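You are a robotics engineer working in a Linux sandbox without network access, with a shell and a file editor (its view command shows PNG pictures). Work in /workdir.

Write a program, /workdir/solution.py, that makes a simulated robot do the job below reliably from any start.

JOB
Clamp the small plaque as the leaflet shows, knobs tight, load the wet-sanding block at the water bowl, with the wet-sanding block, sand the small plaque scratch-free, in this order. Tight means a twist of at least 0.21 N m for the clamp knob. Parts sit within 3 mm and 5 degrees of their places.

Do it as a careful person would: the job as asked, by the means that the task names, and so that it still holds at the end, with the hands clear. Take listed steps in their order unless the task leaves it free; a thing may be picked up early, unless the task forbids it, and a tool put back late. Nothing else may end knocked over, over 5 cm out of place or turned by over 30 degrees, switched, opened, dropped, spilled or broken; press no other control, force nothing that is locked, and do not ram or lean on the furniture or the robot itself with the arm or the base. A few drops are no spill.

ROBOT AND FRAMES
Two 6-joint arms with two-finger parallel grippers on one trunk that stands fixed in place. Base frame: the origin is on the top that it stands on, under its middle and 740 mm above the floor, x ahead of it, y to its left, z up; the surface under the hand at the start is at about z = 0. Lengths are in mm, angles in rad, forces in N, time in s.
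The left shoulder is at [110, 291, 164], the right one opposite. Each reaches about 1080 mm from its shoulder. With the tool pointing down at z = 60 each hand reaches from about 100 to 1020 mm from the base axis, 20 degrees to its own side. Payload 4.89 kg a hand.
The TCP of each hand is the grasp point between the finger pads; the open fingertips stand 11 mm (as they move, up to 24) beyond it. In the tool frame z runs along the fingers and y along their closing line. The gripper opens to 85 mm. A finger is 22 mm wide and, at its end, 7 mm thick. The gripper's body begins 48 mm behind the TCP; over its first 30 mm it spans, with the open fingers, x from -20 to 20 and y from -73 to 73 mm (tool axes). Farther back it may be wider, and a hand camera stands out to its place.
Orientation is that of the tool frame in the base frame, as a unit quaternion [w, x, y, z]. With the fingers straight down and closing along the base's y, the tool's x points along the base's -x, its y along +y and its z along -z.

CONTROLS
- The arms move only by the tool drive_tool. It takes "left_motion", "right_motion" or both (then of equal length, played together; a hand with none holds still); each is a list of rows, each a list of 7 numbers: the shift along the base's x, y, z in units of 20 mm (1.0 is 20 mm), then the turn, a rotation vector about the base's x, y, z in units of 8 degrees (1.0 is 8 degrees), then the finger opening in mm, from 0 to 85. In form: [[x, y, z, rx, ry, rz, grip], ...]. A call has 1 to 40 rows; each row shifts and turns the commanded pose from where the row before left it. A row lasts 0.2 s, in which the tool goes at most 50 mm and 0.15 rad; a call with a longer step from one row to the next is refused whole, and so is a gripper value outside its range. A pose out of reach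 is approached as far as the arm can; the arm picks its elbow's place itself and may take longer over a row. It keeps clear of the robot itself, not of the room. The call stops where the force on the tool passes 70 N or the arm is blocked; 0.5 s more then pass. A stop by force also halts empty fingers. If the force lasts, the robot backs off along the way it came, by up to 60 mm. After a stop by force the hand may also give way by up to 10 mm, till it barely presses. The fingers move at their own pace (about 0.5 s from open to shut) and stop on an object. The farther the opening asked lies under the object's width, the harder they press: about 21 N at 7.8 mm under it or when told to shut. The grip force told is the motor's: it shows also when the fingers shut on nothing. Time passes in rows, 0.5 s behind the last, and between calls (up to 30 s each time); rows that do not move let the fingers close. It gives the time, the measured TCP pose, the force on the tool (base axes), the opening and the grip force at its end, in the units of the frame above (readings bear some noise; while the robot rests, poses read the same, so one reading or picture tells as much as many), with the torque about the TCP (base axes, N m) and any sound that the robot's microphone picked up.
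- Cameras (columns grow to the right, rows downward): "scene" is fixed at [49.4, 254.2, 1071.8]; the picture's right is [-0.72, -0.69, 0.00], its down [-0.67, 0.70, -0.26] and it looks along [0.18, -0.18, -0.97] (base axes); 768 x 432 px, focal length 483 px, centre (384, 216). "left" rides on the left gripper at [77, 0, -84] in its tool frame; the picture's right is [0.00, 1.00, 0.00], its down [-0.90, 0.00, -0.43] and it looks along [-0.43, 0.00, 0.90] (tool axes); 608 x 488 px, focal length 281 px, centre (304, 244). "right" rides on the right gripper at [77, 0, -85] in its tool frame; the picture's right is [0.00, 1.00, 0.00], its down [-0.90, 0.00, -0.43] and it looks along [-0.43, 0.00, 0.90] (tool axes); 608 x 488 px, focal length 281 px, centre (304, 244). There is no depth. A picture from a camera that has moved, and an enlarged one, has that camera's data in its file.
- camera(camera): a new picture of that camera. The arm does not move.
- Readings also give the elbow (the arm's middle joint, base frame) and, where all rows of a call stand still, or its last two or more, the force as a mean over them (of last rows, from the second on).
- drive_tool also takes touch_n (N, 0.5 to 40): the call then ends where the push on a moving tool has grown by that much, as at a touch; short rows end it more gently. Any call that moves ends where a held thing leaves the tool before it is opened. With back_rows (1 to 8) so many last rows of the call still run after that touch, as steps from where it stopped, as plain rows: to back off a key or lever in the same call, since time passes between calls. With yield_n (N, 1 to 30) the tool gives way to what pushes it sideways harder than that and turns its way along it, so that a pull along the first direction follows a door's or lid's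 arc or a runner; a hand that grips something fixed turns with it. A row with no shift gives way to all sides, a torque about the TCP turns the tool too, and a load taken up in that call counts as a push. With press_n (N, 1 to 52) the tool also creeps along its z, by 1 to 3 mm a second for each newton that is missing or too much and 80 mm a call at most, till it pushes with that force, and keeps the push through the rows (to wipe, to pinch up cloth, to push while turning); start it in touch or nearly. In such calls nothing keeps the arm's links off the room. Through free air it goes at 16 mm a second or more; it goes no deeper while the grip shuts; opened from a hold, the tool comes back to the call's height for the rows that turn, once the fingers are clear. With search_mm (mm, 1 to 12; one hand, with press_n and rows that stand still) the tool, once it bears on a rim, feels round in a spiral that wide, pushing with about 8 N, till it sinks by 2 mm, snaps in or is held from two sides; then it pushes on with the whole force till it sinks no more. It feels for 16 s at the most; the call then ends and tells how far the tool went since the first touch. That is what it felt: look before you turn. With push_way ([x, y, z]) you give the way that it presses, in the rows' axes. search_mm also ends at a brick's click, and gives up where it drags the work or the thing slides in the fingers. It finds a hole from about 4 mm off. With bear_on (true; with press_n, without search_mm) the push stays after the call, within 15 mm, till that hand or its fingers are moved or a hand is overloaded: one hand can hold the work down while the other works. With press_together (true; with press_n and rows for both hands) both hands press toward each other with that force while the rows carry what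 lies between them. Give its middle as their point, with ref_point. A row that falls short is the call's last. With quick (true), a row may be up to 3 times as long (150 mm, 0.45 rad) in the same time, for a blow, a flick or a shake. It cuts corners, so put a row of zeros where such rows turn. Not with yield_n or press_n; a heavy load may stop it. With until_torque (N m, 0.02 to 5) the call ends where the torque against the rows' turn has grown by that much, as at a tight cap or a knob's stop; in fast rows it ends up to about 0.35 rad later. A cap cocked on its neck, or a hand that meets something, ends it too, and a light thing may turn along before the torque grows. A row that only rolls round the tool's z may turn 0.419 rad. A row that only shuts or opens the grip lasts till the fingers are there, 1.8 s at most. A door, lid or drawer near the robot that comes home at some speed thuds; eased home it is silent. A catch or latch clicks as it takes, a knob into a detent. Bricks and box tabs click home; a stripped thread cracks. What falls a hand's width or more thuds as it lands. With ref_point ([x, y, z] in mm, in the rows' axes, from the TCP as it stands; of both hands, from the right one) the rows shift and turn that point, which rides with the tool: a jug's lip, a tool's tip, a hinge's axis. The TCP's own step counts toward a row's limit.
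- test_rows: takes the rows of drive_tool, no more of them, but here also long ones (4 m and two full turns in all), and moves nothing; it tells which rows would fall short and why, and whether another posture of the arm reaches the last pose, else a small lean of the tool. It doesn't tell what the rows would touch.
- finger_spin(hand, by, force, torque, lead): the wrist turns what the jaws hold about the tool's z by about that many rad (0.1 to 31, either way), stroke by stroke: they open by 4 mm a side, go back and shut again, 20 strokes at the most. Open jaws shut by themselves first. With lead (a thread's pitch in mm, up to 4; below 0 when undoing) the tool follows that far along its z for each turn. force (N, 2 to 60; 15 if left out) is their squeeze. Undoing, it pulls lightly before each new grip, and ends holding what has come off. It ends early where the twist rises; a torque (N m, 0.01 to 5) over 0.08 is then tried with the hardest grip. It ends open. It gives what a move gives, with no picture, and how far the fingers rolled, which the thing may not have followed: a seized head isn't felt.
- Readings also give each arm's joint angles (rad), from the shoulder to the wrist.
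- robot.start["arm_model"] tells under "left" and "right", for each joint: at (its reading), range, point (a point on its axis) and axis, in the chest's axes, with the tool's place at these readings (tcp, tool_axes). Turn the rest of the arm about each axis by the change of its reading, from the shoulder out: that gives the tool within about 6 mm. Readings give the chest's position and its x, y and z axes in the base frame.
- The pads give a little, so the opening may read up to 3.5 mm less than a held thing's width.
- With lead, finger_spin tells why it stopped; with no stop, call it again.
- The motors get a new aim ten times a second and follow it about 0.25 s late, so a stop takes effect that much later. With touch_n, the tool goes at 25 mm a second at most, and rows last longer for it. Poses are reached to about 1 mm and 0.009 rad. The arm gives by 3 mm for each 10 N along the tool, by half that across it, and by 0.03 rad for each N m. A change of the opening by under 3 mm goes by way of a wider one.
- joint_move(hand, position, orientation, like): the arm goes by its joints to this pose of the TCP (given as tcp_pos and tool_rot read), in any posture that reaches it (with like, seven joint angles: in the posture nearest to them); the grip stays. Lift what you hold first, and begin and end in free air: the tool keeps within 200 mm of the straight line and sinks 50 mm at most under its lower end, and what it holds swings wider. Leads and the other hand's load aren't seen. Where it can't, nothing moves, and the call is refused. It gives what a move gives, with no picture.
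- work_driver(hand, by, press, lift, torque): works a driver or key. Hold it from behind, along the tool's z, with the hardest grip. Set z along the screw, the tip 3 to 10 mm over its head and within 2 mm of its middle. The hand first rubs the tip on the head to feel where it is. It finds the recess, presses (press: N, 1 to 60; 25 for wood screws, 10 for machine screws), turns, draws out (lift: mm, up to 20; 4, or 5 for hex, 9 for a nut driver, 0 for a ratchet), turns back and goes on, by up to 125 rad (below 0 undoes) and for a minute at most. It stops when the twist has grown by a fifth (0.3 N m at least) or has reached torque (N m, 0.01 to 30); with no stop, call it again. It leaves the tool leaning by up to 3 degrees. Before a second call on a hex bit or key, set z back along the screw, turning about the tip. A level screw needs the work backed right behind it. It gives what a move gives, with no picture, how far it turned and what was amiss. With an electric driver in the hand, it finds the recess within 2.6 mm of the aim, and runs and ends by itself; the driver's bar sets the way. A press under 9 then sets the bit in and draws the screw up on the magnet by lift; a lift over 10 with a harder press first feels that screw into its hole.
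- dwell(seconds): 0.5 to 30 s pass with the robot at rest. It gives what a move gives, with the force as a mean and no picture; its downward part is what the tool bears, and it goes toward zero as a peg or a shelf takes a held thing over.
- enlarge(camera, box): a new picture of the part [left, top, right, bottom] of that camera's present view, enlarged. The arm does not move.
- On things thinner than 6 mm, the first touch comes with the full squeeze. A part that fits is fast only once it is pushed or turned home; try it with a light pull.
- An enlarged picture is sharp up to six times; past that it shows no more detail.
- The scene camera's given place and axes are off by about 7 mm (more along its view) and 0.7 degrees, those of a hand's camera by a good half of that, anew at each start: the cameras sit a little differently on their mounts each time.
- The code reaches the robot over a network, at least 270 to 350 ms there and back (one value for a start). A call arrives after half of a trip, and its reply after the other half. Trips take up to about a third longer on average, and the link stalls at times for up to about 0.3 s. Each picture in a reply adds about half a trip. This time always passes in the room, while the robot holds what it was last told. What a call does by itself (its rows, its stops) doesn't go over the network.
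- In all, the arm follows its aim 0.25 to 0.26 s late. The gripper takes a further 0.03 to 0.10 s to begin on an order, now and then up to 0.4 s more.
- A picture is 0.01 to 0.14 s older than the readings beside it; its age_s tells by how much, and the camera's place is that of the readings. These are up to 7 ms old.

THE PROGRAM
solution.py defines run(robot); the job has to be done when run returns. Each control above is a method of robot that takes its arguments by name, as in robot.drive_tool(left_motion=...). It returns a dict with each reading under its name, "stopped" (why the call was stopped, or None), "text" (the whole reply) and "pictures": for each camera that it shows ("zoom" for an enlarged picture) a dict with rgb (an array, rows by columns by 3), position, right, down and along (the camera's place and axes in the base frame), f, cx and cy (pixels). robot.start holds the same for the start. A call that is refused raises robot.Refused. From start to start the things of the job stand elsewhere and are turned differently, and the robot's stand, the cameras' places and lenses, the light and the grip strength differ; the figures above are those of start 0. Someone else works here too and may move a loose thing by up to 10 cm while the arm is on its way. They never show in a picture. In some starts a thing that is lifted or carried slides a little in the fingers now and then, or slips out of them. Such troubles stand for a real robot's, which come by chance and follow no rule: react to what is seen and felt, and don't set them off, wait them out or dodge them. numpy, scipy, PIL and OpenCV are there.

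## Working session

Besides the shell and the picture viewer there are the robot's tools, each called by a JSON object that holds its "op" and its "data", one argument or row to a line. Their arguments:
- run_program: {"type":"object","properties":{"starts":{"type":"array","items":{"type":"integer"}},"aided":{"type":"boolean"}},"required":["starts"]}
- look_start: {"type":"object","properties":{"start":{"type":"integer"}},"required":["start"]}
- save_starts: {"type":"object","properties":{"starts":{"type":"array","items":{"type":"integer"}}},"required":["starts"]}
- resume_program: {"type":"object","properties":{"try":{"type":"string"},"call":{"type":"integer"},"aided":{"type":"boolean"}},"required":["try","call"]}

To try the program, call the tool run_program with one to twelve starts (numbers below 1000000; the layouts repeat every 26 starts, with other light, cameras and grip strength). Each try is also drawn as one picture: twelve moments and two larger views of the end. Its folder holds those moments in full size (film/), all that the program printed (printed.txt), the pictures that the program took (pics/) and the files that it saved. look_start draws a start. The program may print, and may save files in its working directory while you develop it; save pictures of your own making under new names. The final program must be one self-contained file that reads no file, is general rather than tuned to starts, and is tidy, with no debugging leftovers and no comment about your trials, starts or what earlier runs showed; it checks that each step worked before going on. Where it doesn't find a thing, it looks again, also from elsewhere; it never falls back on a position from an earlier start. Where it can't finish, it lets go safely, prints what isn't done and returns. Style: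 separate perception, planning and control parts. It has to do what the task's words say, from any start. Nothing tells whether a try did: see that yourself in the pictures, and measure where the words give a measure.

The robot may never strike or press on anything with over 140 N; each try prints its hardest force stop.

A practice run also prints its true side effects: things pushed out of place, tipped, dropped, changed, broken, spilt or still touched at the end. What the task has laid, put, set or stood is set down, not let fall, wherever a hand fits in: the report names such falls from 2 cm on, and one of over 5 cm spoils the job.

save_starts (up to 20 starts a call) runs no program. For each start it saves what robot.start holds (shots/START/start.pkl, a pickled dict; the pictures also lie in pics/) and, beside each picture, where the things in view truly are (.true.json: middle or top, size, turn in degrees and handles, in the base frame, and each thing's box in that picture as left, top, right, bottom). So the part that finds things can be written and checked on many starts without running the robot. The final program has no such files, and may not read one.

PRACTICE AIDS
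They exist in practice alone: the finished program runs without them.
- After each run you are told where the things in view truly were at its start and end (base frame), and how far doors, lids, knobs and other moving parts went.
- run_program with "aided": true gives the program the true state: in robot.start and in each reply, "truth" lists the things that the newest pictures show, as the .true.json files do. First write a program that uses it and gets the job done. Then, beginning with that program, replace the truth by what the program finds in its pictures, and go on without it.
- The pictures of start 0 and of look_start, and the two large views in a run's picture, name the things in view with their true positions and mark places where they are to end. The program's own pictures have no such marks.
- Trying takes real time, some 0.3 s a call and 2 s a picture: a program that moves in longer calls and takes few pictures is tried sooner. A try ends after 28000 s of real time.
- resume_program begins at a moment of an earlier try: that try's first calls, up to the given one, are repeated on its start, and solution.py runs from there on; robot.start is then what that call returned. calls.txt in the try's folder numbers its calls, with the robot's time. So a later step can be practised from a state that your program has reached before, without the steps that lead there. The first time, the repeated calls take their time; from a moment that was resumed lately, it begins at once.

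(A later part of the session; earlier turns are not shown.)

```bash
cd /workdir && ls && wc -l src/* && cat mk.sh lg.sh && sh lg.sh 044_start800009 380 490 | cut -c1-220 | head -150
```

```text
cal0.npy
cal1.npy
dv.py
e1.py
e10.py
e11.py
e12.py
e13.py
e14.py
e15.py
e2.py
e3.py
e4.py
e5.py
e6.py
e7.py
e8.py
e9.py
ed.py
exp_core.py
fin.py
final_030.py
final_038.py
k.py
kl.sh
layouts.py
lg.sh
meas.py
meas2.py
meas3.py
mk.sh
pics
runs
shape.py
shots
solution.py
src
src_bak1
src_bak2
src_bak3
start0
t1.py
t10.py
t11.py
t12.py
t2.py
t21.py
t22.py
t23.py
t24.py
t25.py
t26.py
t27.py
t28.py
t29.py
t3.py
t30.py
t31.py
t32.py
t33.py
t34.py
t35.py
t36.py
t37.py
t38.py
t39.py
t4.py
t40.py
t41.py
t42.py
t43.py
t44.py
t45.py
t46.py
t47.py
t48.py
t49.py
t5.py
t50.py
t51.py
t52.py
t53.py
t54.py
t55.py
t56.py
t57.py
t6.py
t7.py
t8.py
t9.py
t_surv.py
t_survey.py
unused.py
util.py
v
   125 src/a2_things.py
   114 src/a_geometry.py
   464 src/b_percept.py
   106 src/c_arm.py
   126 src/d_route.py
   403 src/e_plan.py
   332 src/f_control.py
   302 src/g_job.py
   155 src/z_dev.py
  2127 total
cat src/a_geometry.py src/a2_things.py src/b_percept.py src/c_arm.py src/d_route.py src/e_plan.py src/f_control.py src/g_job.py > k.py
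if [ "$1" = final ]; then cp k.py solution.py; else cat k.py src/z_dev.py > solution.py; fi
python -c "import solution"
# lg.sh run from to : compact log between call numbers
awk -v a=$2 -v b=$3 '/^[0-9]+ /{n=$1} n>=a && n<=b' runs/$1/log.txt | grep -v "make_way" | awk '!( $3=="drive" && $5==1 && $6 !~ /^\{/ && $0 !~ /stopped/ && lastw==$NF ) {print} $3=="drive"{lastw=$NF}' | sed -e 's/head pan, tilt: [^|]*|\?//; s/stopped in row \([0-9]*\) ([a-z]* hand): /STOP\1 /; s/the force on the tool changed by as much as was asked/touch/; s/the [a-z]* tool went since the first touch:/went/; s/ drive / /; s/ mid \[.*//' | cut -c1-${4:-170}
380 t960 l 4  (240.2,464.7,680.0|59.9|-0.2,-0.1) f [-0.4, 0.8, -0.4] w 85.5 
381 test right right hand would fall short: row 12, 13, 14, 15 (row 12: the arm would meet the robot's body; short by 30.0 mm and 0.035 rad; another posture of the arm re
383 t964 r 17  (1.1,288.5,128.4|60.1|-0.3,-29.7) f [0.0, 0.0, -0.7] w 0.0 
385 t967 r 6  (1.0,288.6,58.5|60.0|0.3,-30.3) f [0.2, 0.1, 0.4] w 0.0 
386 t969 r 20 {'touch_n': 2} (-0.2,289.3,43.9|60.0|0.3,-30.1) f [0.5, -0.2, 0.0] w 0.0 STOP8 touch
387 t972 r 8 {'press_n': 4} (-0.8,317.0,44.0|60.0|0.3,-30.3) f [0.4, -0.7, 6.3] w 0.0 right hand out of reach, approached as far as the arm can: row 8 (row 8: the arm wou
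388 t973 r 7  (-0.8,316.9,44.0|60.0|0.3,-30.1) f [-0.7, 0.4, 1.5] w 0.0 right hand out of reach, approached as far as the arm can: row 1 (row 1: the arm would meet the ro
PRINT SHOVED plaque [ 34.4 314.9] of 30 30
>> search 
389 test right right hand would fall short: row 4, 5, 6, 7, 8, 9, 10, 11, 12, 13, 14, 15, 16, 17 (row 4: the arm would meet the robot's body; short by 32.0 mm and 0.035 r
390 test right right hand would fall short: row 1, 2, 3, 4, 5, 6, 7, 8, 11, 12, 13, 14, 15, 16, 17, 18, 19 (row 1: the arm would meet the robot's body; short by 31.0 mm a
391 test right right hand would fall short: row 1, 2, 3, 4, 5, 6, 7, 8, 9, 12, 13, 14, 15, 16, 17, 18, 19 (row 1: the arm would meet the robot's body; short by 31.0 mm an
392 test right right hand would fall short: row 1, 2, 3, 4, 5, 6, 7, 8, 9, 12, 13, 14, 15, 16, 17, 18, 19, 20, 21 (row 1: the arm would meet the robot's body; short by 30
393 test right right hand would fall short: row 1, 2, 3, 4, 5, 6, 7, 8, 9, 10, 11, 12, 13, 14, 15, 17, 18, 19 (row 1: the arm would meet the robot's body; short by 30.0 m
394 test right right hand would fall short: row 4, 5, 6, 7, 8, 9, 10, 11, 12, 13, 14, 15, 16, 17 (row 4: the arm would meet the robot's body; short by 32.0 mm and 0.035 r
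395 test right right hand would fall short: row 1, 2, 3, 4, 5, 6, 7, 8, 11, 12, 13, 14, 15, 16, 17, 18, 19 (row 1: the arm would meet the robot's body; short by 31.0 mm a
396 test right right hand would fall short: row 1, 2, 3, 4, 5, 6, 7, 8, 9, 12, 13, 14, 15, 16, 17, 18, 19 (row 1: the arm would meet the robot's body; short by 31.0 mm an
397 test right right hand would fall short: row 1, 2, 3, 4, 5, 6, 7, 8, 9, 12, 13, 14, 15, 16, 17, 18, 19, 20, 21 (row 1: the arm would meet the robot's body; short by 30
398 test right right hand would fall short: row 1, 2, 3, 4, 5, 6, 7, 8, 9, 10, 11, 12, 13, 14, 15, 17, 18, 19 (row 1: the arm would meet the robot's body; short by 30.0 m
399 test right right hand would fall short: row 1, 4, 5, 6, 7, 8, 9, 10, 11, 12, 13, 14, 15, 16, 17, 18, 19 (row 1: the arm would meet the robot's body; short by 32.0 mm 
400 test right right hand would fall short: row 6, 7 (row 6: the arm would meet the other arm; short by 0.0 mm and 0.087 rad; another posture of the arm reaches the last 
401 test right right hand would fall short: row 1, 2, 3, 4, 5, 6, 7, 8, 9, 10, 11, 12, 13, 14, 17, 18, 19, 20, 21, 22, 23 (row 1: the arm would meet the robot's body; sho
403 t985 r 21  (176.6,-111.9,340.3|44.9|0.1,-0.1) f [0.0, -0.1, 0.9] w 0.0 
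405 t989 l 14  (219.6,356.3,259.0|0.0|0.1,0.2) f [-0.3, -0.6, -0.6] w 85.5 
406 camera left
408 t994 l 21  (220.6,355.2,259.7|149.9|0.1,-0.3) f [0.2, 0.3, -0.1] w 85.5 
409 camera left
411 t1003 l 34  (220.5,355.3,259.1|-100.0|-0.2,-0.0) f [0.6, 1.0, 0.3] w 85.5 
412 camera left
414 t1006 r 7  (159.1,57.3,260.4|0.0|-0.2,-0.1) f [-1.3, 0.7, -0.4] w 0.0 
415 t1008 r 1  (159.4,57.2,260.4|0.1|0.0,0.0) f [1.0, -0.3, -0.1] w 85.2 
416 camera right
418 t1014 r 21  (160.1,52.2,259.3|150.0|-0.1,0.2) f [-0.6, -0.3, -0.1] w 85.2 
419 camera right
  fit locate plaque [  0.2 306.7   9. ] [0.0] -> (0.3,311.5,0.0|2.0|0.0,0.0) up [0. 0. 1.] seen 0.65 sup 0.40 true [35.0, 311.0, 9.0] -178.0 0
421 t1023 r 34  (160.1,56.0,258.8|-100.1|0.1,-0.2) f [0.3, 0.3, -1.1] w 85.2 
422 camera right
424 t1028 r 14  (398.9,233.3,260.7|0.2|-0.3,0.1) f [0.8, -0.5, 0.0] w 85.2 
425 camera right
  fit locate plaque [300.6 193.5   9. ] [0.0, np.float64(42.0)] -> (312.0,205.4,-0.0|36.2|0.0,0.0) up [0. 0. 1.] seen 1.00 sup 0.19 true [35.0, 311.0, 9.0] -178.0 0
427 t1034 r 21  (400.8,237.2,260.7|149.6|0.4,-0.0) f [0.8, -0.1, 0.3] w 85.2 
428 camera right
  fit locate plaque [289.3 197.9   9. ] [0.0, np.float64(42.0)] -> (281.8,204.4,0.0|89.7|0.0,0.0) up [0. 0. 1.] seen 1.00 sup 0.34 true [35.0, 311.0, 9.0] -178.0 0
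430 t1043 r 34  (401.3,233.6,260.0|-100.0|0.2,-0.1) f [0.3, -0.2, -0.7] w 85.2 
431 camera right
  fit locate plaque [292.8 189.7   9. ] [0.0, np.float64(42.0)] -> (274.5,177.0,0.0|36.2|0.0,0.0) up [0. 0. 1.] seen 1.00 sup 0.28 true [35.0, 311.0, 9.0] -178.0 0
433 t1049 r 20  (246.8,-43.0,340.2|45.5|-0.3,-0.4) f [-0.6, -0.7, 0.3] w 85.2 
435 t1053 l 14  (370.3,386.1,260.7|-0.1|0.2,0.3) f [0.4, 0.5, 0.5] w 85.5 
436 camera left
438 t1059 l 21  (370.3,386.1,261.6|150.2|0.0,-0.1) f [-0.4, 0.1, -0.9] w 85.5 
439 camera left
441 t1068 l 34  (369.4,386.6,260.8|-100.2|-0.4,-0.3) f [0.4, -0.3, 0.1] w 85.5 
442 camera left
444 t1071 r 7  (401.2,54.9,259.0|-0.2|0.1,0.3) f [-0.1, 0.0, 0.8] w 85.2 
445 camera right
447 t1077 r 21  (398.6,55.7,259.9|150.0|0.2,-0.3) f [0.4, 0.1, -0.4] w 85.2 
448 camera right
450 t1085 r 34  (397.9,55.1,259.9|-99.9|-0.3,0.1) f [0.1, -0.7, 0.3] w 85.2 
451 camera right
  fit locate plaque [293.8 202.4   9. ] [0.0, np.float64(42.0)] -> (315.0,216.0,0.0|23.3|0.0,0.0) up [0. 0. 1.] seen 0.77 sup 0.43 true [35.0, 311.0, 9.0] -178.0 0
453 t1090 r 14  (161.2,-123.5,260.0|0.0|0.3,0.0) f [0.5, 0.2, 0.1] w 85.2 
454 camera right
456 t1096 r 21  (158.9,-125.9,260.1|150.2|0.0,-0.1) f [0.5, 0.5, -0.3] w 85.2 
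457 camera right
459 t1105 r 34  (158.1,-125.5,259.5|-100.3|0.0,-0.0) f [0.1, -0.4, 0.3] w 85.2 
460 camera right
462 t1109 r 14  (401.6,-124.0,259.3|0.3|-0.1,0.3) f [0.0, 1.1, 0.2] w 85.2 
463 camera right
465 t1115 r 21  (398.6,-124.5,260.7|149.9|0.1,-0.3) f [1.1, 1.3, 0.0] w 85.2 
466 camera right
468 t1124 r 34  (398.3,-124.7,260.5|-100.1|-0.2,-0.0) f [0.3, -0.8, 0.7] w 85.2 
469 camera right
471 t1129 r 14  (159.8,-302.3,259.6|0.0|0.2,-0.1) f [0.6, -0.3, -0.9] w 85.2 
472 camera right
474 t1135 r 21  (160.3,-305.5,260.3|150.0|0.1,0.3) f [-0.4, -1.8, -0.1] w 85.2 
475 camera right
477 t1143 r 34  (160.5,-305.6,260.1|-99.9|-0.5,-0.3) f [0.0, -1.2, 0.1] w 85.2 
478 camera right
480 t1148 r 14  (400.3,-302.7,259.9|0.1|0.2,0.3) f [-0.5, -0.6, -0.4] w 85.2 
481 camera right
483 t1154 r 21  (400.0,-306.3,260.2|150.0|0.0,-0.5) f [1.0, 1.0, 0.0] w 85.2 
484 camera right
486 t1163 r 34  (399.6,-303.3,260.2|-99.9|0.2,0.3) f [0.2, 0.9, 0.7] w 85.2 
487 camera right
PRINT Stopped: no plaque was found. Not done: lay the plaque between the jaws; wet the block and sand the plaque; put the block back.
calls 487 cpu 74 MB 511
```

```bash
cd /workdir && cat src/a_geometry.py src/a2_things.py src/b_percept.py
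```

```text
"""Clamp the plaque in the wet-sanding jig, wet the block and sand the plaque clear.

Lengths are in mm, angles in rad. A pose is a 4 x 4 matrix in the base frame.
The parts of this file: geometry, perception, planning, control, the job.
"""
import contextlib
import functools
import itertools
from dataclasses import dataclass, field, replace

import cv2
import numpy as np
from scipy.spatial.transform import Rotation

# ----------------------------------------------------------------------------
# Geometry
# ----------------------------------------------------------------------------

SIDES = ("right", "left")
UP = np.array([0.0, 0.0, 1.0])
DOWN = np.diag([-1.0, 1.0, -1.0, 1.0])
deg = np.radians
inv = np.linalg.inv


class Setback(Exception):
    """A step did not work; it may be tried again."""


class Slip(Setback):
    """A held thing has left the fingers."""


class Failure(Exception):
    """The job cannot be finished."""


def shift(x=0.0, y=0.0, z=0.0):
    pose = np.eye(4)
    pose[:3, 3] = x, y, z
    return pose


def turn(x=0.0, y=0.0, z=0.0):
    pose = np.eye(4)
    pose[:3, :3] = Rotation.from_rotvec([x, y, z]).as_matrix()
    return pose


def twist(step):
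    """The pose for six numbers: a shift and a rotation vector."""
    return shift(*step[:3]) @ turn(*step[3:])


def flat(x, y, z=0.0, yaw=0.0):
    """A level pose."""
    return shift(x, y, z) @ turn(z=yaw)


def raised(pose, by):
    return shift(z=by) @ pose


def yaw_of(pose):
    return np.arctan2(pose[1, 0], pose[0, 0])


def wrap(angle):
    return (angle + np.pi) % (2 * np.pi) - np.pi


def apply(pose, points):
    return np.asarray(points, float) @ pose[:3, :3].T + pose[:3, 3]


def rotation_between(start, goal):
    return Rotation.from_matrix(goal[:3, :3] @ start[:3, :3].T).as_rotvec()


def distance(a, b):
    return float(np.linalg.norm(a[:3, 3] - b[:3, 3]))


def angle(a, b):
    return float(np.linalg.norm(rotation_between(a, b)))


def unit(vectors):
    return vectors / np.maximum(np.linalg.norm(vectors, axis=-1, keepdims=True), 1e-9)


def line(start, goal, stride):
    """Poses on the straight way from start to goal, at most stride apart."""
    way, spin = goal[:3, 3] - start[:3, 3], rotation_between(start, goal)
    count = int(np.ceil(max(np.linalg.norm(way) / stride, np.linalg.norm(spin) / 0.1, 1)))
    return [shift(*(start[:3, 3] + t * way)) @ turn(*(t * spin)) @ shift(*-start[:3, 3]) @ start
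            for t in np.arange(1, count + 1) / count]


def circle(radius, count):
    angles = np.arange(count) * 2 * np.pi / count
    return radius * np.stack([np.cos(angles), np.sin(angles)], 1)


def box(length, width, corner=0.0):
    """A rectangle's outline, anticlockwise, with its corners cut off."""
    a, b = length / 2, width / 2
    half = [(a, corner - b), (a, b - corner), (a - corner, b), (corner - a, b)] if corner else [(a, -b), (a, b)]
    return np.array(half + [(-x, -y) for x, y in half])


def prism(outline, low, high):
    """The lower, then the upper corners of an upright prism."""
    return np.array([(x, y, z) for z in (low, high) for x, y in outline], float)


# ----------------------------------------------------------------------------
# The things of the job
# ----------------------------------------------------------------------------

@dataclass(eq=False)
class Kind:
    """A kind of thing. Its frame lies in the middle of its underside, x along its length."""
    name: str
    size: tuple            # length, width and height overall
    outline: np.ndarray    # of the body that shows in pictures ...
    low: float             # ... which reaches from this height ...
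    high: float            # ... to this one
    layer: str             # the picture's layer in which that body stands out
    levels: tuple          # that layer's value where it is surely not, and where it surely is
    contrast: float        # the weakest edge that counts
    slack: float           # how far a true edge may lie from the outline
    least_match: float     # the poorest template match that is worth a closer look
    reddest: float = 1.0   # what is redder than this is something else
    round: bool = False
    shades: tuple = ()            # of its layer, above one of which it stands alone; else midway between the levels
    least_support: float = 0.7    # the share of its visible outline that has to show as an edge
    foot: np.ndarray = None       # the corners of a dark part under the body
    ups: tuple = ((0, 0, 1),)     # the directions in its frame that may point up when it is at rest

    def __post_init__(self):
        self.middle = (self.low + self.high) / 2 * UP
        self.hull = prism(self.outline, 0, self.size[2])
        if self.foot is not None:
            self.hull = np.concatenate([prism(self.outline, self.low, self.size[2]), self.foot])
        lows, highs = np.split(prism(self.outline, self.low, self.high), 2)
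        faces = unit(np.cross(lows - np.roll(lows, 1, 0), UP))
        samples = []
        for k, face in enumerate(faces):
            for start, end, other in ((highs[k - 1], highs[k], UP), (lows[k - 1], lows[k], -UP),
                                      (lows[k - 1], highs[k - 1], faces[k - 1])):
                length = np.linalg.norm(end - start)
                points = np.linspace(start, end, max(int(length / 3.5), int(length > 0)) + 2)[1:-1]
                samples += [(point, unit(end - start), face, other) for point in points]
        self.edges = np.array(samples)

    def silhouette(self, eye):
        """Points on the edges that bound the body as seen from eye, with the edges' ways and outward normals."""
        points, ways, one, two = np.moveaxis(self.edges, 1, 0)
        chosen = (((eye - points) * one).sum(1) > 0) != (((eye - points) * two).sum(1) > 0)
        return points[chosen], ways[chosen], (one + two)[chosen]

    def lowest(self, pose):
        return apply(pose, self.hull)[:, 2].min()

    def resting(self, up):
        """The pose on the table, over the origin, in which a direction of the thing's frame points up."""
        axis = unit(np.cross(up, UP)) if abs(up[2]) < 0.999 else np.array([0.0, 1.0, 0.0])
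        pose = turn(*(axis * np.arccos(np.clip(up[2], -1, 1)))) @ shift(*-self.middle)
        return raised(pose, -self.lowest(pose))


JAW_OUTLINE = np.array([(45, -26), (45, 26), (-45, 26), (-33.3, 14.2), (-33.3, -14.2), (-45, -26)])
JAW = Kind("jig jaw", (91, 52, 12), JAW_OUTLINE, 0.5, 12.4, "blue", (0.08, 0.18), 0.04, 1.2, 0.5)
KNOB = Kind("clamp knob", (32, 32, 20), circle(15.9, 36), 6.2, 19.8, "dark", (0.08, 0.24), 0.04, 1.5, 0.55, 0.07,
            round=True, shades=(0, 0.15, 0.3, 0.45, 0.6, 0.75), least_support=0.85, foot=prism(circle(9, 12), 0, 6),
            ups=((0, 0, 1), (0, 0, -1), (1, 0, 0), (0.65, 0, 0.76)))
PLAQUE = Kind("plaque", (124, 52, 18), box(124, 52, 13), 0, 18, "yellow", (0.05, 0.095), 0.02, 1.8, 0.45, 0.125)
BLOCK = Kind("sanding block", (62, 40, 42), box(59, 37.2, 2), 13, 41, "orange", (0.17, 0.27), 0.05, 2.0, 0.6,
             foot=prism(box(62, 40), 0, 13), ups=((0, 0, 1), (0, 0, -1), (1, 0, 0), (0, 1, 0)))
BOWL = Kind("water bowl", (141, 141, 45), circle(70.5, 60), 45, 45, "light", (-0.02, 0.02), 0.04, 2.5, 0.35, 0.1, True)
JIG = Kind("jig", (310, 120, 16), box(96, 56), 16.4, 16.4, "dark", (0.2, 0.45), 0.12, 0.8, 0.8, 0.1)
STUD = replace(KNOB, name="stud", size=(8, 8, 46))

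JAW_HOLE = 27.5      # of the stud's hole, along a jaw
JAW_FORK = -39.0     # of the middle between the fork's slanting faces, along a jaw
STUD_AT = 124.0      # of the studs, along the jig
THREAD_PITCH = 1.25
THREAD_LENGTH = 7.6  # by which a knob goes down from where its thread takes
THREAD_ANGLE = 2 * np.pi * THREAD_LENGTH / THREAD_PITCH
BOWL_FLOOR, BOWL_WALL = 5.0, 12.0


@dataclass(eq=False)
class Thing:
    """A thing of the job, as it was last seen or felt."""
    kind: Kind
    pose: np.ndarray
    loose: bool = True
    home: np.ndarray = None    # where it lay when it was first gripped
    fumbles: int = 0           # attempts to take it since it was last moved

    @property
    def middle(self):
        return apply(self.pose, self.kind.middle)

    @property
    def upright(self):
        return self.pose[2, 2] > (0.995 if self.kind.round else 0.87)

    def distance(self, points):
        size = np.array(self.kind.size, float)
        beyond = np.abs(apply(inv(self.pose @ shift(z=size[2] / 2)), points))
        if self.kind.round:
            beyond[..., 0], beyond[..., 1] = np.hypot(beyond[..., 0], beyond[..., 1]), 0
        beyond -= size / 2
        if self.kind is BOWL:
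            beyond[..., 0] = np.maximum(beyond[..., 0], -beyond[..., 0] - BOWL_WALL)
        return np.linalg.norm(np.maximum(beyond, 0), axis=-1) + np.minimum(beyond.max(-1), 0)

    def corners(self):
        return apply(self.pose, self.kind.hull)


@dataclass
class Leaflet:
    """The leaflet's stand: a wedge whose frame lies in the middle of its front foot, x to the back."""
    pose: np.ndarray
    doubt: float    # how much farther it may reach to each side
    WIDTH, DEPTH, HEIGHT, LEAN = 420.0, 193.0, 265.0, deg(30)

    def distance(self, points):
        x, y, z = np.moveaxis(apply(inv(self.pose), points), -1, 0)
        return np.max([z * np.sin(self.LEAN) - x * np.cos(self.LEAN), x - self.DEPTH, z - self.HEIGHT,
                       np.abs(y) - self.WIDTH / 2 - self.doubt], axis=0)

    def corners(self):
        section = [(4, 0), (self.HEIGHT * np.tan(self.LEAN), self.HEIGHT), (self.DEPTH, 0)]
        return apply(self.pose, [(x, y, z) for x, z in section for y in (-self.WIDTH / 2, self.WIDTH / 2)])


# ----------------------------------------------------------------------------
# Perception
# ----------------------------------------------------------------------------

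LAYERS = {
    "colour": lambda r, g, b: np.stack([r, g, b], -1),
    "light": lambda r, g, b: np.log((r + g + b) / 3 + 0.1),
    "dark": lambda r, g, b: -np.log(np.max([r, g, b], axis=0) + 0.25),
    "blue": lambda r, g, b: (b - r) / (b + r + 0.2),
    "yellow": lambda r, g, b: np.maximum((r + g - 2 * b) / (r + g + 2 * b + 0.2), -0.02),
    "orange": lambda r, g, b: np.maximum((r - b) / (r + b + 0.2), 0.0),
    "red": lambda r, g, b: (r - g) / (r + g + 0.1)}


class View:
    """A picture with its camera's pose, balanced so that the table is about 1 in each colour."""

    def __init__(self, picture, camera):
        self.camera = camera
        self.focal = float(picture["f"])
        self.centre = np.array([picture["cx"], picture["cy"]], float) - 0.5
        rgb = np.asarray(picture["rgb"], np.float32)[..., :3]
        self.rgb = cv2.GaussianBlur(rgb, (0, 0), 0.7) / table_colour(rgb)
        self.hidden, self.ruled_out = np.zeros((2, *rgb.shape[:2]), np.uint8)

    def features(self):
        grey = np.clip(150 * (self.rgb.mean(2) + 0.1), 0, 255).astype(np.uint8)
        spots, marks = cv2.SIFT_create(contrastThreshold=0.015).detectAndCompute(grey, 1 - self.hidden)
        return np.array([spot.pt for spot in spots]).reshape(-1, 2), marks

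    def pixels(self, local):
        """The pixels of points that are given in the camera's frame."""
        return self.centre + self.focal * local[..., :2] / np.maximum(local[..., 2:], 1.0)

    def project(self, points):
        return self.pixels(apply(inv(self.camera), points))

    def rays(self, pixels):
        local = np.concatenate([(pixels - self.centre) / self.focal, np.ones((len(pixels), 1))], 1)
        return unit(local @ self.camera[:3, :3].T)

    def sample(self, layer, pixels, skip=0):
        """A layer's values at a grid of pixels; NaN outside the picture, where it is hidden and in the mask skip."""
        u, v = (np.clip(pixels[..., k], -9, 9999).astype(np.float32) for k in (0, 1))
        values = LAYERS[layer](*np.moveaxis(cv2.remap(self.rgb, u, v, cv2.INTER_LINEAR), -1, 0))
        values[cv2.remap(self.hidden | skip, u, v, cv2.INTER_NEAREST, borderValue=1) > 0] = np.nan
        return values

    def plan(self, layer, xs, ys, z, frame=np.eye(4), skip=0):
        """A layer as it would look from straight above, on a level at height z; rows run along y."""
        x, y = np.meshgrid(xs, ys)
        return self.sample(layer, self.project(apply(frame, np.stack([x, y, np.full_like(x, z)], -1))), skip)

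    def paint(self, mask, points):
        """Fill the picture of a convex body in a mask."""
        local = apply(inv(self.camera), points)
        pairs = [(a, b) for a in local[local[:, 2] >= 10] for b in local[local[:, 2] < 10]]
        cuts = [a + (b - a) * (10 - a[2]) / (b[2] - a[2]) for a, b in pairs]
        local = np.array([*local[local[:, 2] >= 10], *cuts])
        if len(local) > 2:
            corners = np.clip(self.pixels(local), -2e4, 2e4).round().astype(np.int32)
            cv2.fillConvexPoly(mask, cv2.convexHull(corners), 1)

    def hide(self, points):
        """Mark a body that stands in front of the things."""
        self.paint(self.hidden, points)

    def rule_out(self, points):
        """Mark a body in whose picture no thing is to be looked for."""
        self.paint(self.ruled_out, points)

    def hide_spheres(self, spheres):
        for *centre, radius in spheres:
            sight = unit(centre - self.camera[:3, 3])
            side = unit(np.cross(sight, [0.3, 0.5, 0.8]))
            self.hide(centre + circle(1.08 * radius, 12) @ np.array([side, np.cross(sight, side)]))


def camera_pose(picture):
    pose = np.eye(4)
    axes = np.array([picture[key] for key in ("right", "down", "along")], float).T
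    pose[:3, :3] = Rotation.from_matrix(axes).as_matrix()
    pose[:3, 3] = picture["position"]
    return pose


def table_colour(rgb):
    """The colour of the plain, light surfaces that fill most of a picture."""
    pixels = rgb[::4, ::4].reshape(-1, 3) + 1
    grey = pixels.mean(1)
    plain = np.ptp(pixels, axis=1) < 0.42 * grey
    light = grey > 0.45 * np.percentile(grey, 90)
    chosen = pixels[plain & light] if (plain & light).sum() > 200 else pixels
    shade = np.median(chosen / chosen.mean(1, keepdims=True), axis=0)
    return (shade * np.median(chosen.mean(1))).astype(np.float32)


@dataclass
class Fit:
    """A pose found in pictures: the share of the outline that is in sight, and of that, the share that fits."""
    kind: Kind
    pose: np.ndarray
    seen: float
    support: float

    @property
    def good(self):
        return self.seen >= 0.3 and self.support >= 0.7

    @property
    def sure(self):
        return self.seen >= 0.4 and self.support >= self.kind.least_support

    @property
    def merit(self):
        return self.support * np.sqrt(self.seen)


def find_edges(view, kind, local, reach):
    """Search across a kind's silhouette, posed at local in the camera's frame, for the edge in the picture."""
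    eye = inv(local)[:3, 3]
    points, ways, normals = kind.silhouette(eye)
    pixels = view.pixels(apply(local, points))
    along = unit(view.pixels(apply(local, points + 0.1 * ways)) - pixels)
< truncated lines 367-409 >
...xels(apply(local, self.points)) - self.pixels) * self.across).sum(1)


def align(views, kind, seen_as, sigma, reaches):
    """Adjust parameters, each with a prior of zero and sigma, till the outline lies on the pictures' edges.

    seen_as(parameters) gives the thing's pose in each view's camera frame.
    """
    sigma = np.asarray(sigma, float)
    scaled = np.zeros(np.count_nonzero(sigma))
    spread = np.diag(sigma)[:, sigma > 0]

    def misses(values):
        return np.concatenate([e.misses(view, local) for e, view, local in zip(edges, views, seen_as(spread @ values))])

    for reach in reaches:
        edges = [find_edges(view, kind, local, reach) for view, local in zip(views, seen_as(spread @ scaled))]
        tolerance = np.concatenate([np.full(len(e.points), e.tolerance) for e in edges])
        for softness in (reach, reach / 2, 0.5, 0.5):
            miss = misses(scaled)
            slopes = np.stack([(misses(scaled + 1e-4 * step) - miss) / 1e-4 for step in np.eye(len(scaled))], 1)
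            weighted = slopes.T / (1 + (miss / (softness * tolerance)) ** 2)
            scaled = scaled - np.linalg.solve(weighted @ slopes + np.eye(len(scaled)), weighted @ miss + scaled)
    visible = sum(e.visible for e in edges)
    support = (np.abs(misses(scaled)) < tolerance).sum() / max(visible, 1)
    return spread @ scaled, visible / sum(e.total for e in edges), support


ON_A_LEVEL = (20, 20, 0, 0, 0, 0.3)
ANYHOW = (20, 20, 20, 0.3, 0.3, 0.3)
UNROLLED = (20, 20, 20, 0.005, 0.3, 0.3)
ON_ITS_PINS = (1.5, 1.5, 0, 0, 0, 0.04)
IN_THE_FINGERS = (6, 0.5, 4, 0.005, 0.12, 0.01)
NEAR, FAR, VERY_FAR = (2, 2, 2), (8, 5, 3, 2), (14, 8, 4, 2)    # how far each round of a fit looks for edges


def fit_pose(views, kind, pose, sigma=ON_A_LEVEL, frame=None, ranges=(NEAR, FAR)):
    """Refine a pose. It may change by about sigma along and about the axes of frame (else level ones in its middle)."""
    if frame is None:
        frame = flat(*apply(pose, kind.middle), yaw_of(pose))
    rest = inv(frame) @ pose
    cameras = [inv(view.camera) @ frame for view in views]

    def seen_as(step):
        moved = twist(step) @ rest
        return [camera @ moved for camera in cameras]

    results = [align(views, kind, seen_as, sigma, reaches) for reaches in ranges]
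    step, seen, support = max(results, key=lambda result: result[2])
    return Fit(kind, frame @ twist(step) @ rest, seen, support)


def calibrate(views, jig):
    """Find how a camera's mount is off, and the jig's pose, from views of the jig's pad."""
    def seen_as(step):
        return [inv(view.camera @ twist(step[:6])) @ jig @ flat(step[6], step[7], 0, step[8]) for view in views]

    step, seen, support = align(views, JIG, seen_as, [4, 4, 4, 0.01, 0.01, 0.01, 10, 10, 0.1], (12, 8, 4, 2, 2))
    return twist(step[:6]), Fit(JIG, jig @ flat(step[6], step[7], 0, step[8]), seen, support)


CELL = 2.5


def grid(area):
    """The xs and ys of a plan's cells over an area (x from, x to, y from, y to) and some way round it."""
    return np.arange(area[0] - 80, area[1] + 80, CELL), np.arange(area[2] - 80, area[3] + 80, CELL)


def too_red(view, kind, xs, ys):
    """The cells of a plan that are too red to belong to a thing of the kind."""
    return cv2.GaussianBlur(np.nan_to_num(view.plan("red", xs, ys, kind.middle[2])), (0, 0), 3) >= kind.reddest


def likeness(view, kind, xs, ys):
    """For each cell of a plan, how much it looks like the kind, from 0 to 1; NaN where it is unseen."""
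    plan = view.plan(kind.layer, xs, ys, kind.middle[2], skip=view.ruled_out)
    unseen = np.isnan(plan)
    if kind.layer == "dark":
        size = int(kind.size[1] * 1.8 / CELL) if kind is KNOB else 36
        plan = plan - cv2.morphologyEx(np.where(unseen, 0, plan), cv2.MORPH_OPEN, np.ones((size, size), np.uint8))
    elif kind.layer == "light":
        plan = np.where(unseen, 0, plan)
        plan = plan - cv2.GaussianBlur(plan, (0, 0), 2)
    like = np.clip((plan - kind.levels[0]) / (kind.levels[1] - kind.levels[0]), 0, 1) * ~too_red(view, kind, xs, ys)
    return np.where(unseen, np.nan, like).astype(np.float32)


def template(kind, yaw):
    """Masks of what lies just inside and just outside a kind's outline in a plan."""
    half = int((np.linalg.norm(kind.outline, axis=1).max() + 16) / CELL)
    corners = kind.outline @ turn(z=yaw)[:2, :2].T / CELL + half
    body = cv2.fillPoly(np.zeros((2 * half + 1,) * 2, np.uint8), [(corners * 16).round().astype(np.int32)], 1, shift=4)
    inside, outside = (CELL * cv2.distanceTransform(mask, cv2.DIST_L2, 5) for mask in (body, 1 - body))
    if kind is BOWL:
        masks = (inside > 0) & (inside <= 6), (outside > 0) & (outside <= 6)
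    else:
        masks = inside > 3, (outside > 4) & (outside < 14)
    return [(mask / mask.sum()).astype(np.float32) for mask in masks]


def detect(view, kind, area, most=4):
    """The sure fits of things of a kind that stand upright on the table within an area, the best first."""
    xs, ys = grid(area)
    like = likeness(view, kind, xs, ys)
    inner, outer = np.nan_to_num(like, nan=0.3), np.nan_to_num(like, nan=0.5)
    yaws = [0.0] if kind.round else deg(np.arange(0, 180, 12))
    scores = np.array([cv2.filter2D(inner, -1, core) - cv2.filter2D(outer, -1, ring)
                       for core, ring in (template(kind, yaw) for yaw in yaws)])
    score, fits = scores.max(0), []
    for _ in range(most):
        row, column = np.unravel_index(score.argmax(), score.shape)
        if score[row, column] < kind.least_match:
            break
        yaw = yaws[scores[:, row, column].argmax()]
        starts = [flat(xs[column], ys[row], 0, yaw + half) for half in ((0, np.pi) if kind is JAW else (0,))]
        fits.append(max((fit_pose([view], kind, start) for start in starts), key=lambda fit: fit.support))
        cv2.circle(score, (int(column), int(row)), int(0.8 * kind.size[1] / CELL), 0, -1)
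    return sorted((fit for fit in fits if fit.sure), key=lambda fit: -fit.merit)


def blobs(plan, shade):
    """Middle, size and distinctness of each patch of a plan that lies above a shade."""
    above = cv2.morphologyEx((plan > shade).astype(np.uint8), cv2.MORPH_OPEN, np.ones((3, 3)))
    count, labels, sizes, middles = cv2.connectedComponentsWithStats(above)
    for label in range(1, count):
        if sizes[label, cv2.CC_STAT_AREA] > 30:
            apart = cv2.distanceTransform((labels != label).astype(np.uint8), cv2.DIST_L2, 3)
            inside = np.median(plan[apart == 0])
            around = np.percentile(np.nan_to_num(plan[(apart > 1.5) & (apart < 4)], nan=inside), 65)
            yield middles[label], sizes[label, cv2.CC_STAT_AREA], inside - around


def sightings(view, kind, area):
    """Places on the lines of sight to whatever has about a kind's colour and size, the most distinct first."""
    if kind in (JIG, BOWL):
        return [apply(fit.pose, kind.middle) for fit in detect(view, kind, area)]
    xs, ys = grid(area)
    plan = view.plan(kind.layer, xs, ys, kind.middle[2], skip=view.ruled_out)
    plan[too_red(view, kind, xs, ys) & np.isfinite(plan)] = 0
    found = [blob for shade in kind.shades or [np.mean(kind.levels)] for blob in blobs(plan, shade)]
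    places = []
    for (u, v), cells, distinctness in sorted(found, key=lambda blob: -blob[2]):
        place = np.array([xs[0] + CELL * u, ys[0] + CELL * v, kind.middle[2]])
        fitting = 0.25 < cells * CELL ** 2 / (kind.size[0] * kind.size[1]) < 2.5 and distinctness > 2 * kind.contrast
        if fitting and all(np.linalg.norm(place - other) > 20 for other in places):
            places.append(place)
    return places


def triangulate(views, kind, near):
    """The point at which the views' lines of sight to a thing near a place meet."""
    weights, pulls = [0.01 * np.eye(3)], [0.01 * near]
    for view in views:
        places = sightings(view, kind, (near[0] - 40, near[0] + 40, near[1] - 40, near[1] + 40))
        for place in sorted(places, key=lambda place: np.linalg.norm(place - near))[:1]:
            if np.linalg.norm(place - near) < 60:
                sight = unit(place - view.camera[:3, 3])
                weights.append(np.eye(3) - np.outer(sight, sight))
                pulls.append(weights[-1] @ place)
    return np.linalg.solve(np.sum(weights, 0), np.sum(pulls, 0))


def foot_darkness(views, fit):
    """How dark the views are where a fit puts the thing's dark foot."""
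    if fit.kind.foot is None:
        return 0.0
    middle = fit.kind.foot.mean(0)
    points = apply(fit.pose, middle + 0.7 * (fit.kind.foot - middle))[None]
    return float(np.mean([np.nan_to_num(view.sample("dark", view.project(points))) for view in views]))


def locate(views, kind, near, levels):
    """The best fit of a thing near a place: in any attitude, on one of some levels or leaning on something."""
    def worth(fit):
        return fit.support + 0.3 * foot_darkness(views, fit) + 0.02 * min(kind.lowest(fit.pose) + 2, 0)

    def best_leaning(poses):
        return max((fit_pose(views, kind, pose, ANYHOW, ranges=[FAR, VERY_FAR]) for pose in poses), key=worth)

    x, y, z = triangulate(views, kind, near)
    fits = []
    for up in kind.ups:
        resting = kind.resting(up)
        level = min(levels, key=lambda level: abs(level + apply(resting, kind.middle)[2] - z))
        yaws = [0] if kind.round and abs(up[2]) == 1 else deg(np.arange(0, 360, 30))
        trials = [fit_pose(views, kind, flat(x, y, level, yaw) @ resting, ranges=[VERY_FAR]) for yaw in yaws]
        fits += sorted(trials, key=worth)[-4 // len(kind.ups):]
    lying = max(fits, key=worth)
    if kind in (JIG, BOWL):
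        return lying
    leaning = best_leaning(fit.pose for fit in fits)
    if kind.foot is not None:
        leaning = best_leaning([leaning.pose, leaning.pose @ shift(*2 * kind.middle) @ turn(x=np.pi)])
    return leaning if worth(leaning) > worth(lying) + 0.08 else lying


def fit_held(view, kind, tool, hold):
    """The best fit of a thing that may have slid or swung between the fingers."""
    fits = []
    for aside, out, swing in itertools.product((0, -9, 9), (0, 8), deg([0, -7, 7, -15, 15])):
        fits.append(fit_pose([view], kind, tool @ shift(aside, 0, out) @ turn(y=swing) @ hold, IN_THE_FINGERS, tool))
        if fits[-1].good and fits[-1].support >= 0.85:
            break
    return max(fits, key=lambda fit: fit.merit)


def nearest_twin(kind, pose, like):
    """Of the poses in which a thing would look the same, the one that is turned most like another."""
    if kind.round:
        return pose @ turn(z=yaw_of(inv(pose) @ like))
    twins = [pose] if kind is JAW else [pose, pose @ turn(z=np.pi)]
    return min(twins, key=lambda twin: angle(twin, like))


def best_attested(fits):
    """The best fit of each thing among fits from several views, the best attested thing first."""
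    groups = []
    for fit in sorted(fits, key=lambda fit: -fit.merit):
        same = [group for group in groups if distance(group[0].pose, fit.pose) < 0.8 * fit.kind.size[1]]
        if same:
            same[0].append(fit)
        else:
            groups.append([fit])
    return [group[0] for group in sorted(groups, key=lambda group: -sum(fit.merit ** 4 for fit in group))]


def find_wall(view):
    """The y at which the light table ends at the dark side wall, or None."""
    ys = view.camera[1, 3] + np.arange(-30, 400, 2.0)
    plan = view.plan("light", np.arange(0, 720, 6.0), ys, 0.0)
    steps = [row[np.isfinite(row)] for row in plan[:-12] - plan[12:]]
    score = np.convolve([np.percentile(row, 30) if len(row) > 25 else 0.0 for row in steps], np.ones(9) / 9, "same")
    return float(ys[score.argmax() + 6]) if score.max() > 0.2 else None


def raised_points(one, two):
    """Points in space that two views both show, found by matching their features."""
    (spots_one, marks_one), (spots_two, marks_two) = one.features, two.features
    if min(len(spots_one), len(spots_two)) < 10:
        return np.zeros((0, 3))
    matches = [a for a, b in cv2.BFMatcher().knnMatch(marks_one, marks_two, k=2) if a.distance < 0.8 * b.distance]
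    first = one.rays(spots_one[[match.queryIdx for match in matches]])
    second = two.rays(spots_two[[match.trainIdx for match in matches]])
    base = two.camera[:3, 3] - one.camera[:3, 3]
    cosine = np.minimum((first * second).sum(1), 0.9999)
    depth_one = (first @ base - cosine * (second @ base)) / (1 - cosine ** 2)
    depth_two = (cosine * (first @ base) - second @ base) / (1 - cosine ** 2)
    a, b = one.camera[:3, 3] + first * depth_one[:, None], two.camera[:3, 3] + second * depth_two[:, None]
    sound = (np.linalg.norm(a - b, axis=1) < 8) & (np.minimum(depth_one, depth_two) > 0) & (cosine < 0.99)
    return ((a + b) / 2)[sound & (a[:, 2] > 20)]


def find_leaflet(views):
    """The standing leaflet, from the points of its print, or None."""
    points = np.concatenate([raised_points(*pair) for pair in itertools.combinations(views, 2)])
    points = points[(points[:, 2] < Leaflet.HEIGHT) & (points[:, 0] > 300)]
    inliers, pose = points[:0], None
    for yaw in deg(np.arange(-30, 31)):
        local = apply(turn(z=-yaw), points)
        feet = local[:, 0] - local[:, 2] * np.tan(Leaflet.LEAN)
        alike = (np.abs(feet - feet[:, None]) < 6) & (np.abs(local[:, 1] - local[:, 1, None]) < 330)
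        if alike.size and alike.sum(1).max() > len(inliers):
            chosen = alike[alike.sum(1).argmax()]
            inliers, pose = local[chosen], turn(z=yaw) @ shift(np.median(feet[chosen]))
    if len(inliers) < 15:
        return None
    low, high = np.sort(inliers[:, 1])[[1, -2]]
    return Leaflet(pose @ shift(y=(low + high) / 2), max(0.0, Leaflet.WIDTH - (high - low)) / 2)


def find_cloth(views, area):
    """The places in an area that something strongly red covers in each view that shows them."""
    xs, ys = np.arange(*area[:2], 6.0), np.arange(*area[2:], 6.0)
    reds = np.array([view.plan("red", xs, ys, 4.0) for view in views])
    rows, columns = np.nonzero((reds > 0.25).any(0) & ~(reds < 0.15).any(0))
    return np.column_stack([xs[columns], ys[rows]])


def bare_table(views, pose, half):
    """Whether a square round a pose looked like bare table in the views."""
    steps = np.arange(-half, half + 1, 8.0)
    bare = np.zeros((len(steps),) * 2, bool)
    for view in views:
        blue, red, light = (view.plan(layer, steps, steps, 0.0, pose) for layer in ("blue", "red", "light"))
        bare |= (np.abs(blue) < 0.07) & (np.abs(red) < 0.06) & (light > -0.6)
    return bare.mean() > 0.97


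def haze_share(views, pose):
    """The share of the plaque's top that no view shows as clear amber; scratched resin looks pale."""
    xs, ys = np.arange(-58, 59, 2.0), np.arange(-22, 23, 2.0)
    top = np.abs(xs) + np.abs(ys[:, None]) < 70
    amber = np.max([np.nan_to_num(view.plan("yellow", xs, ys, PLAQUE.high, pose)) for view in views], axis=0)
    return float((amber[top] < 0.2).mean())
```

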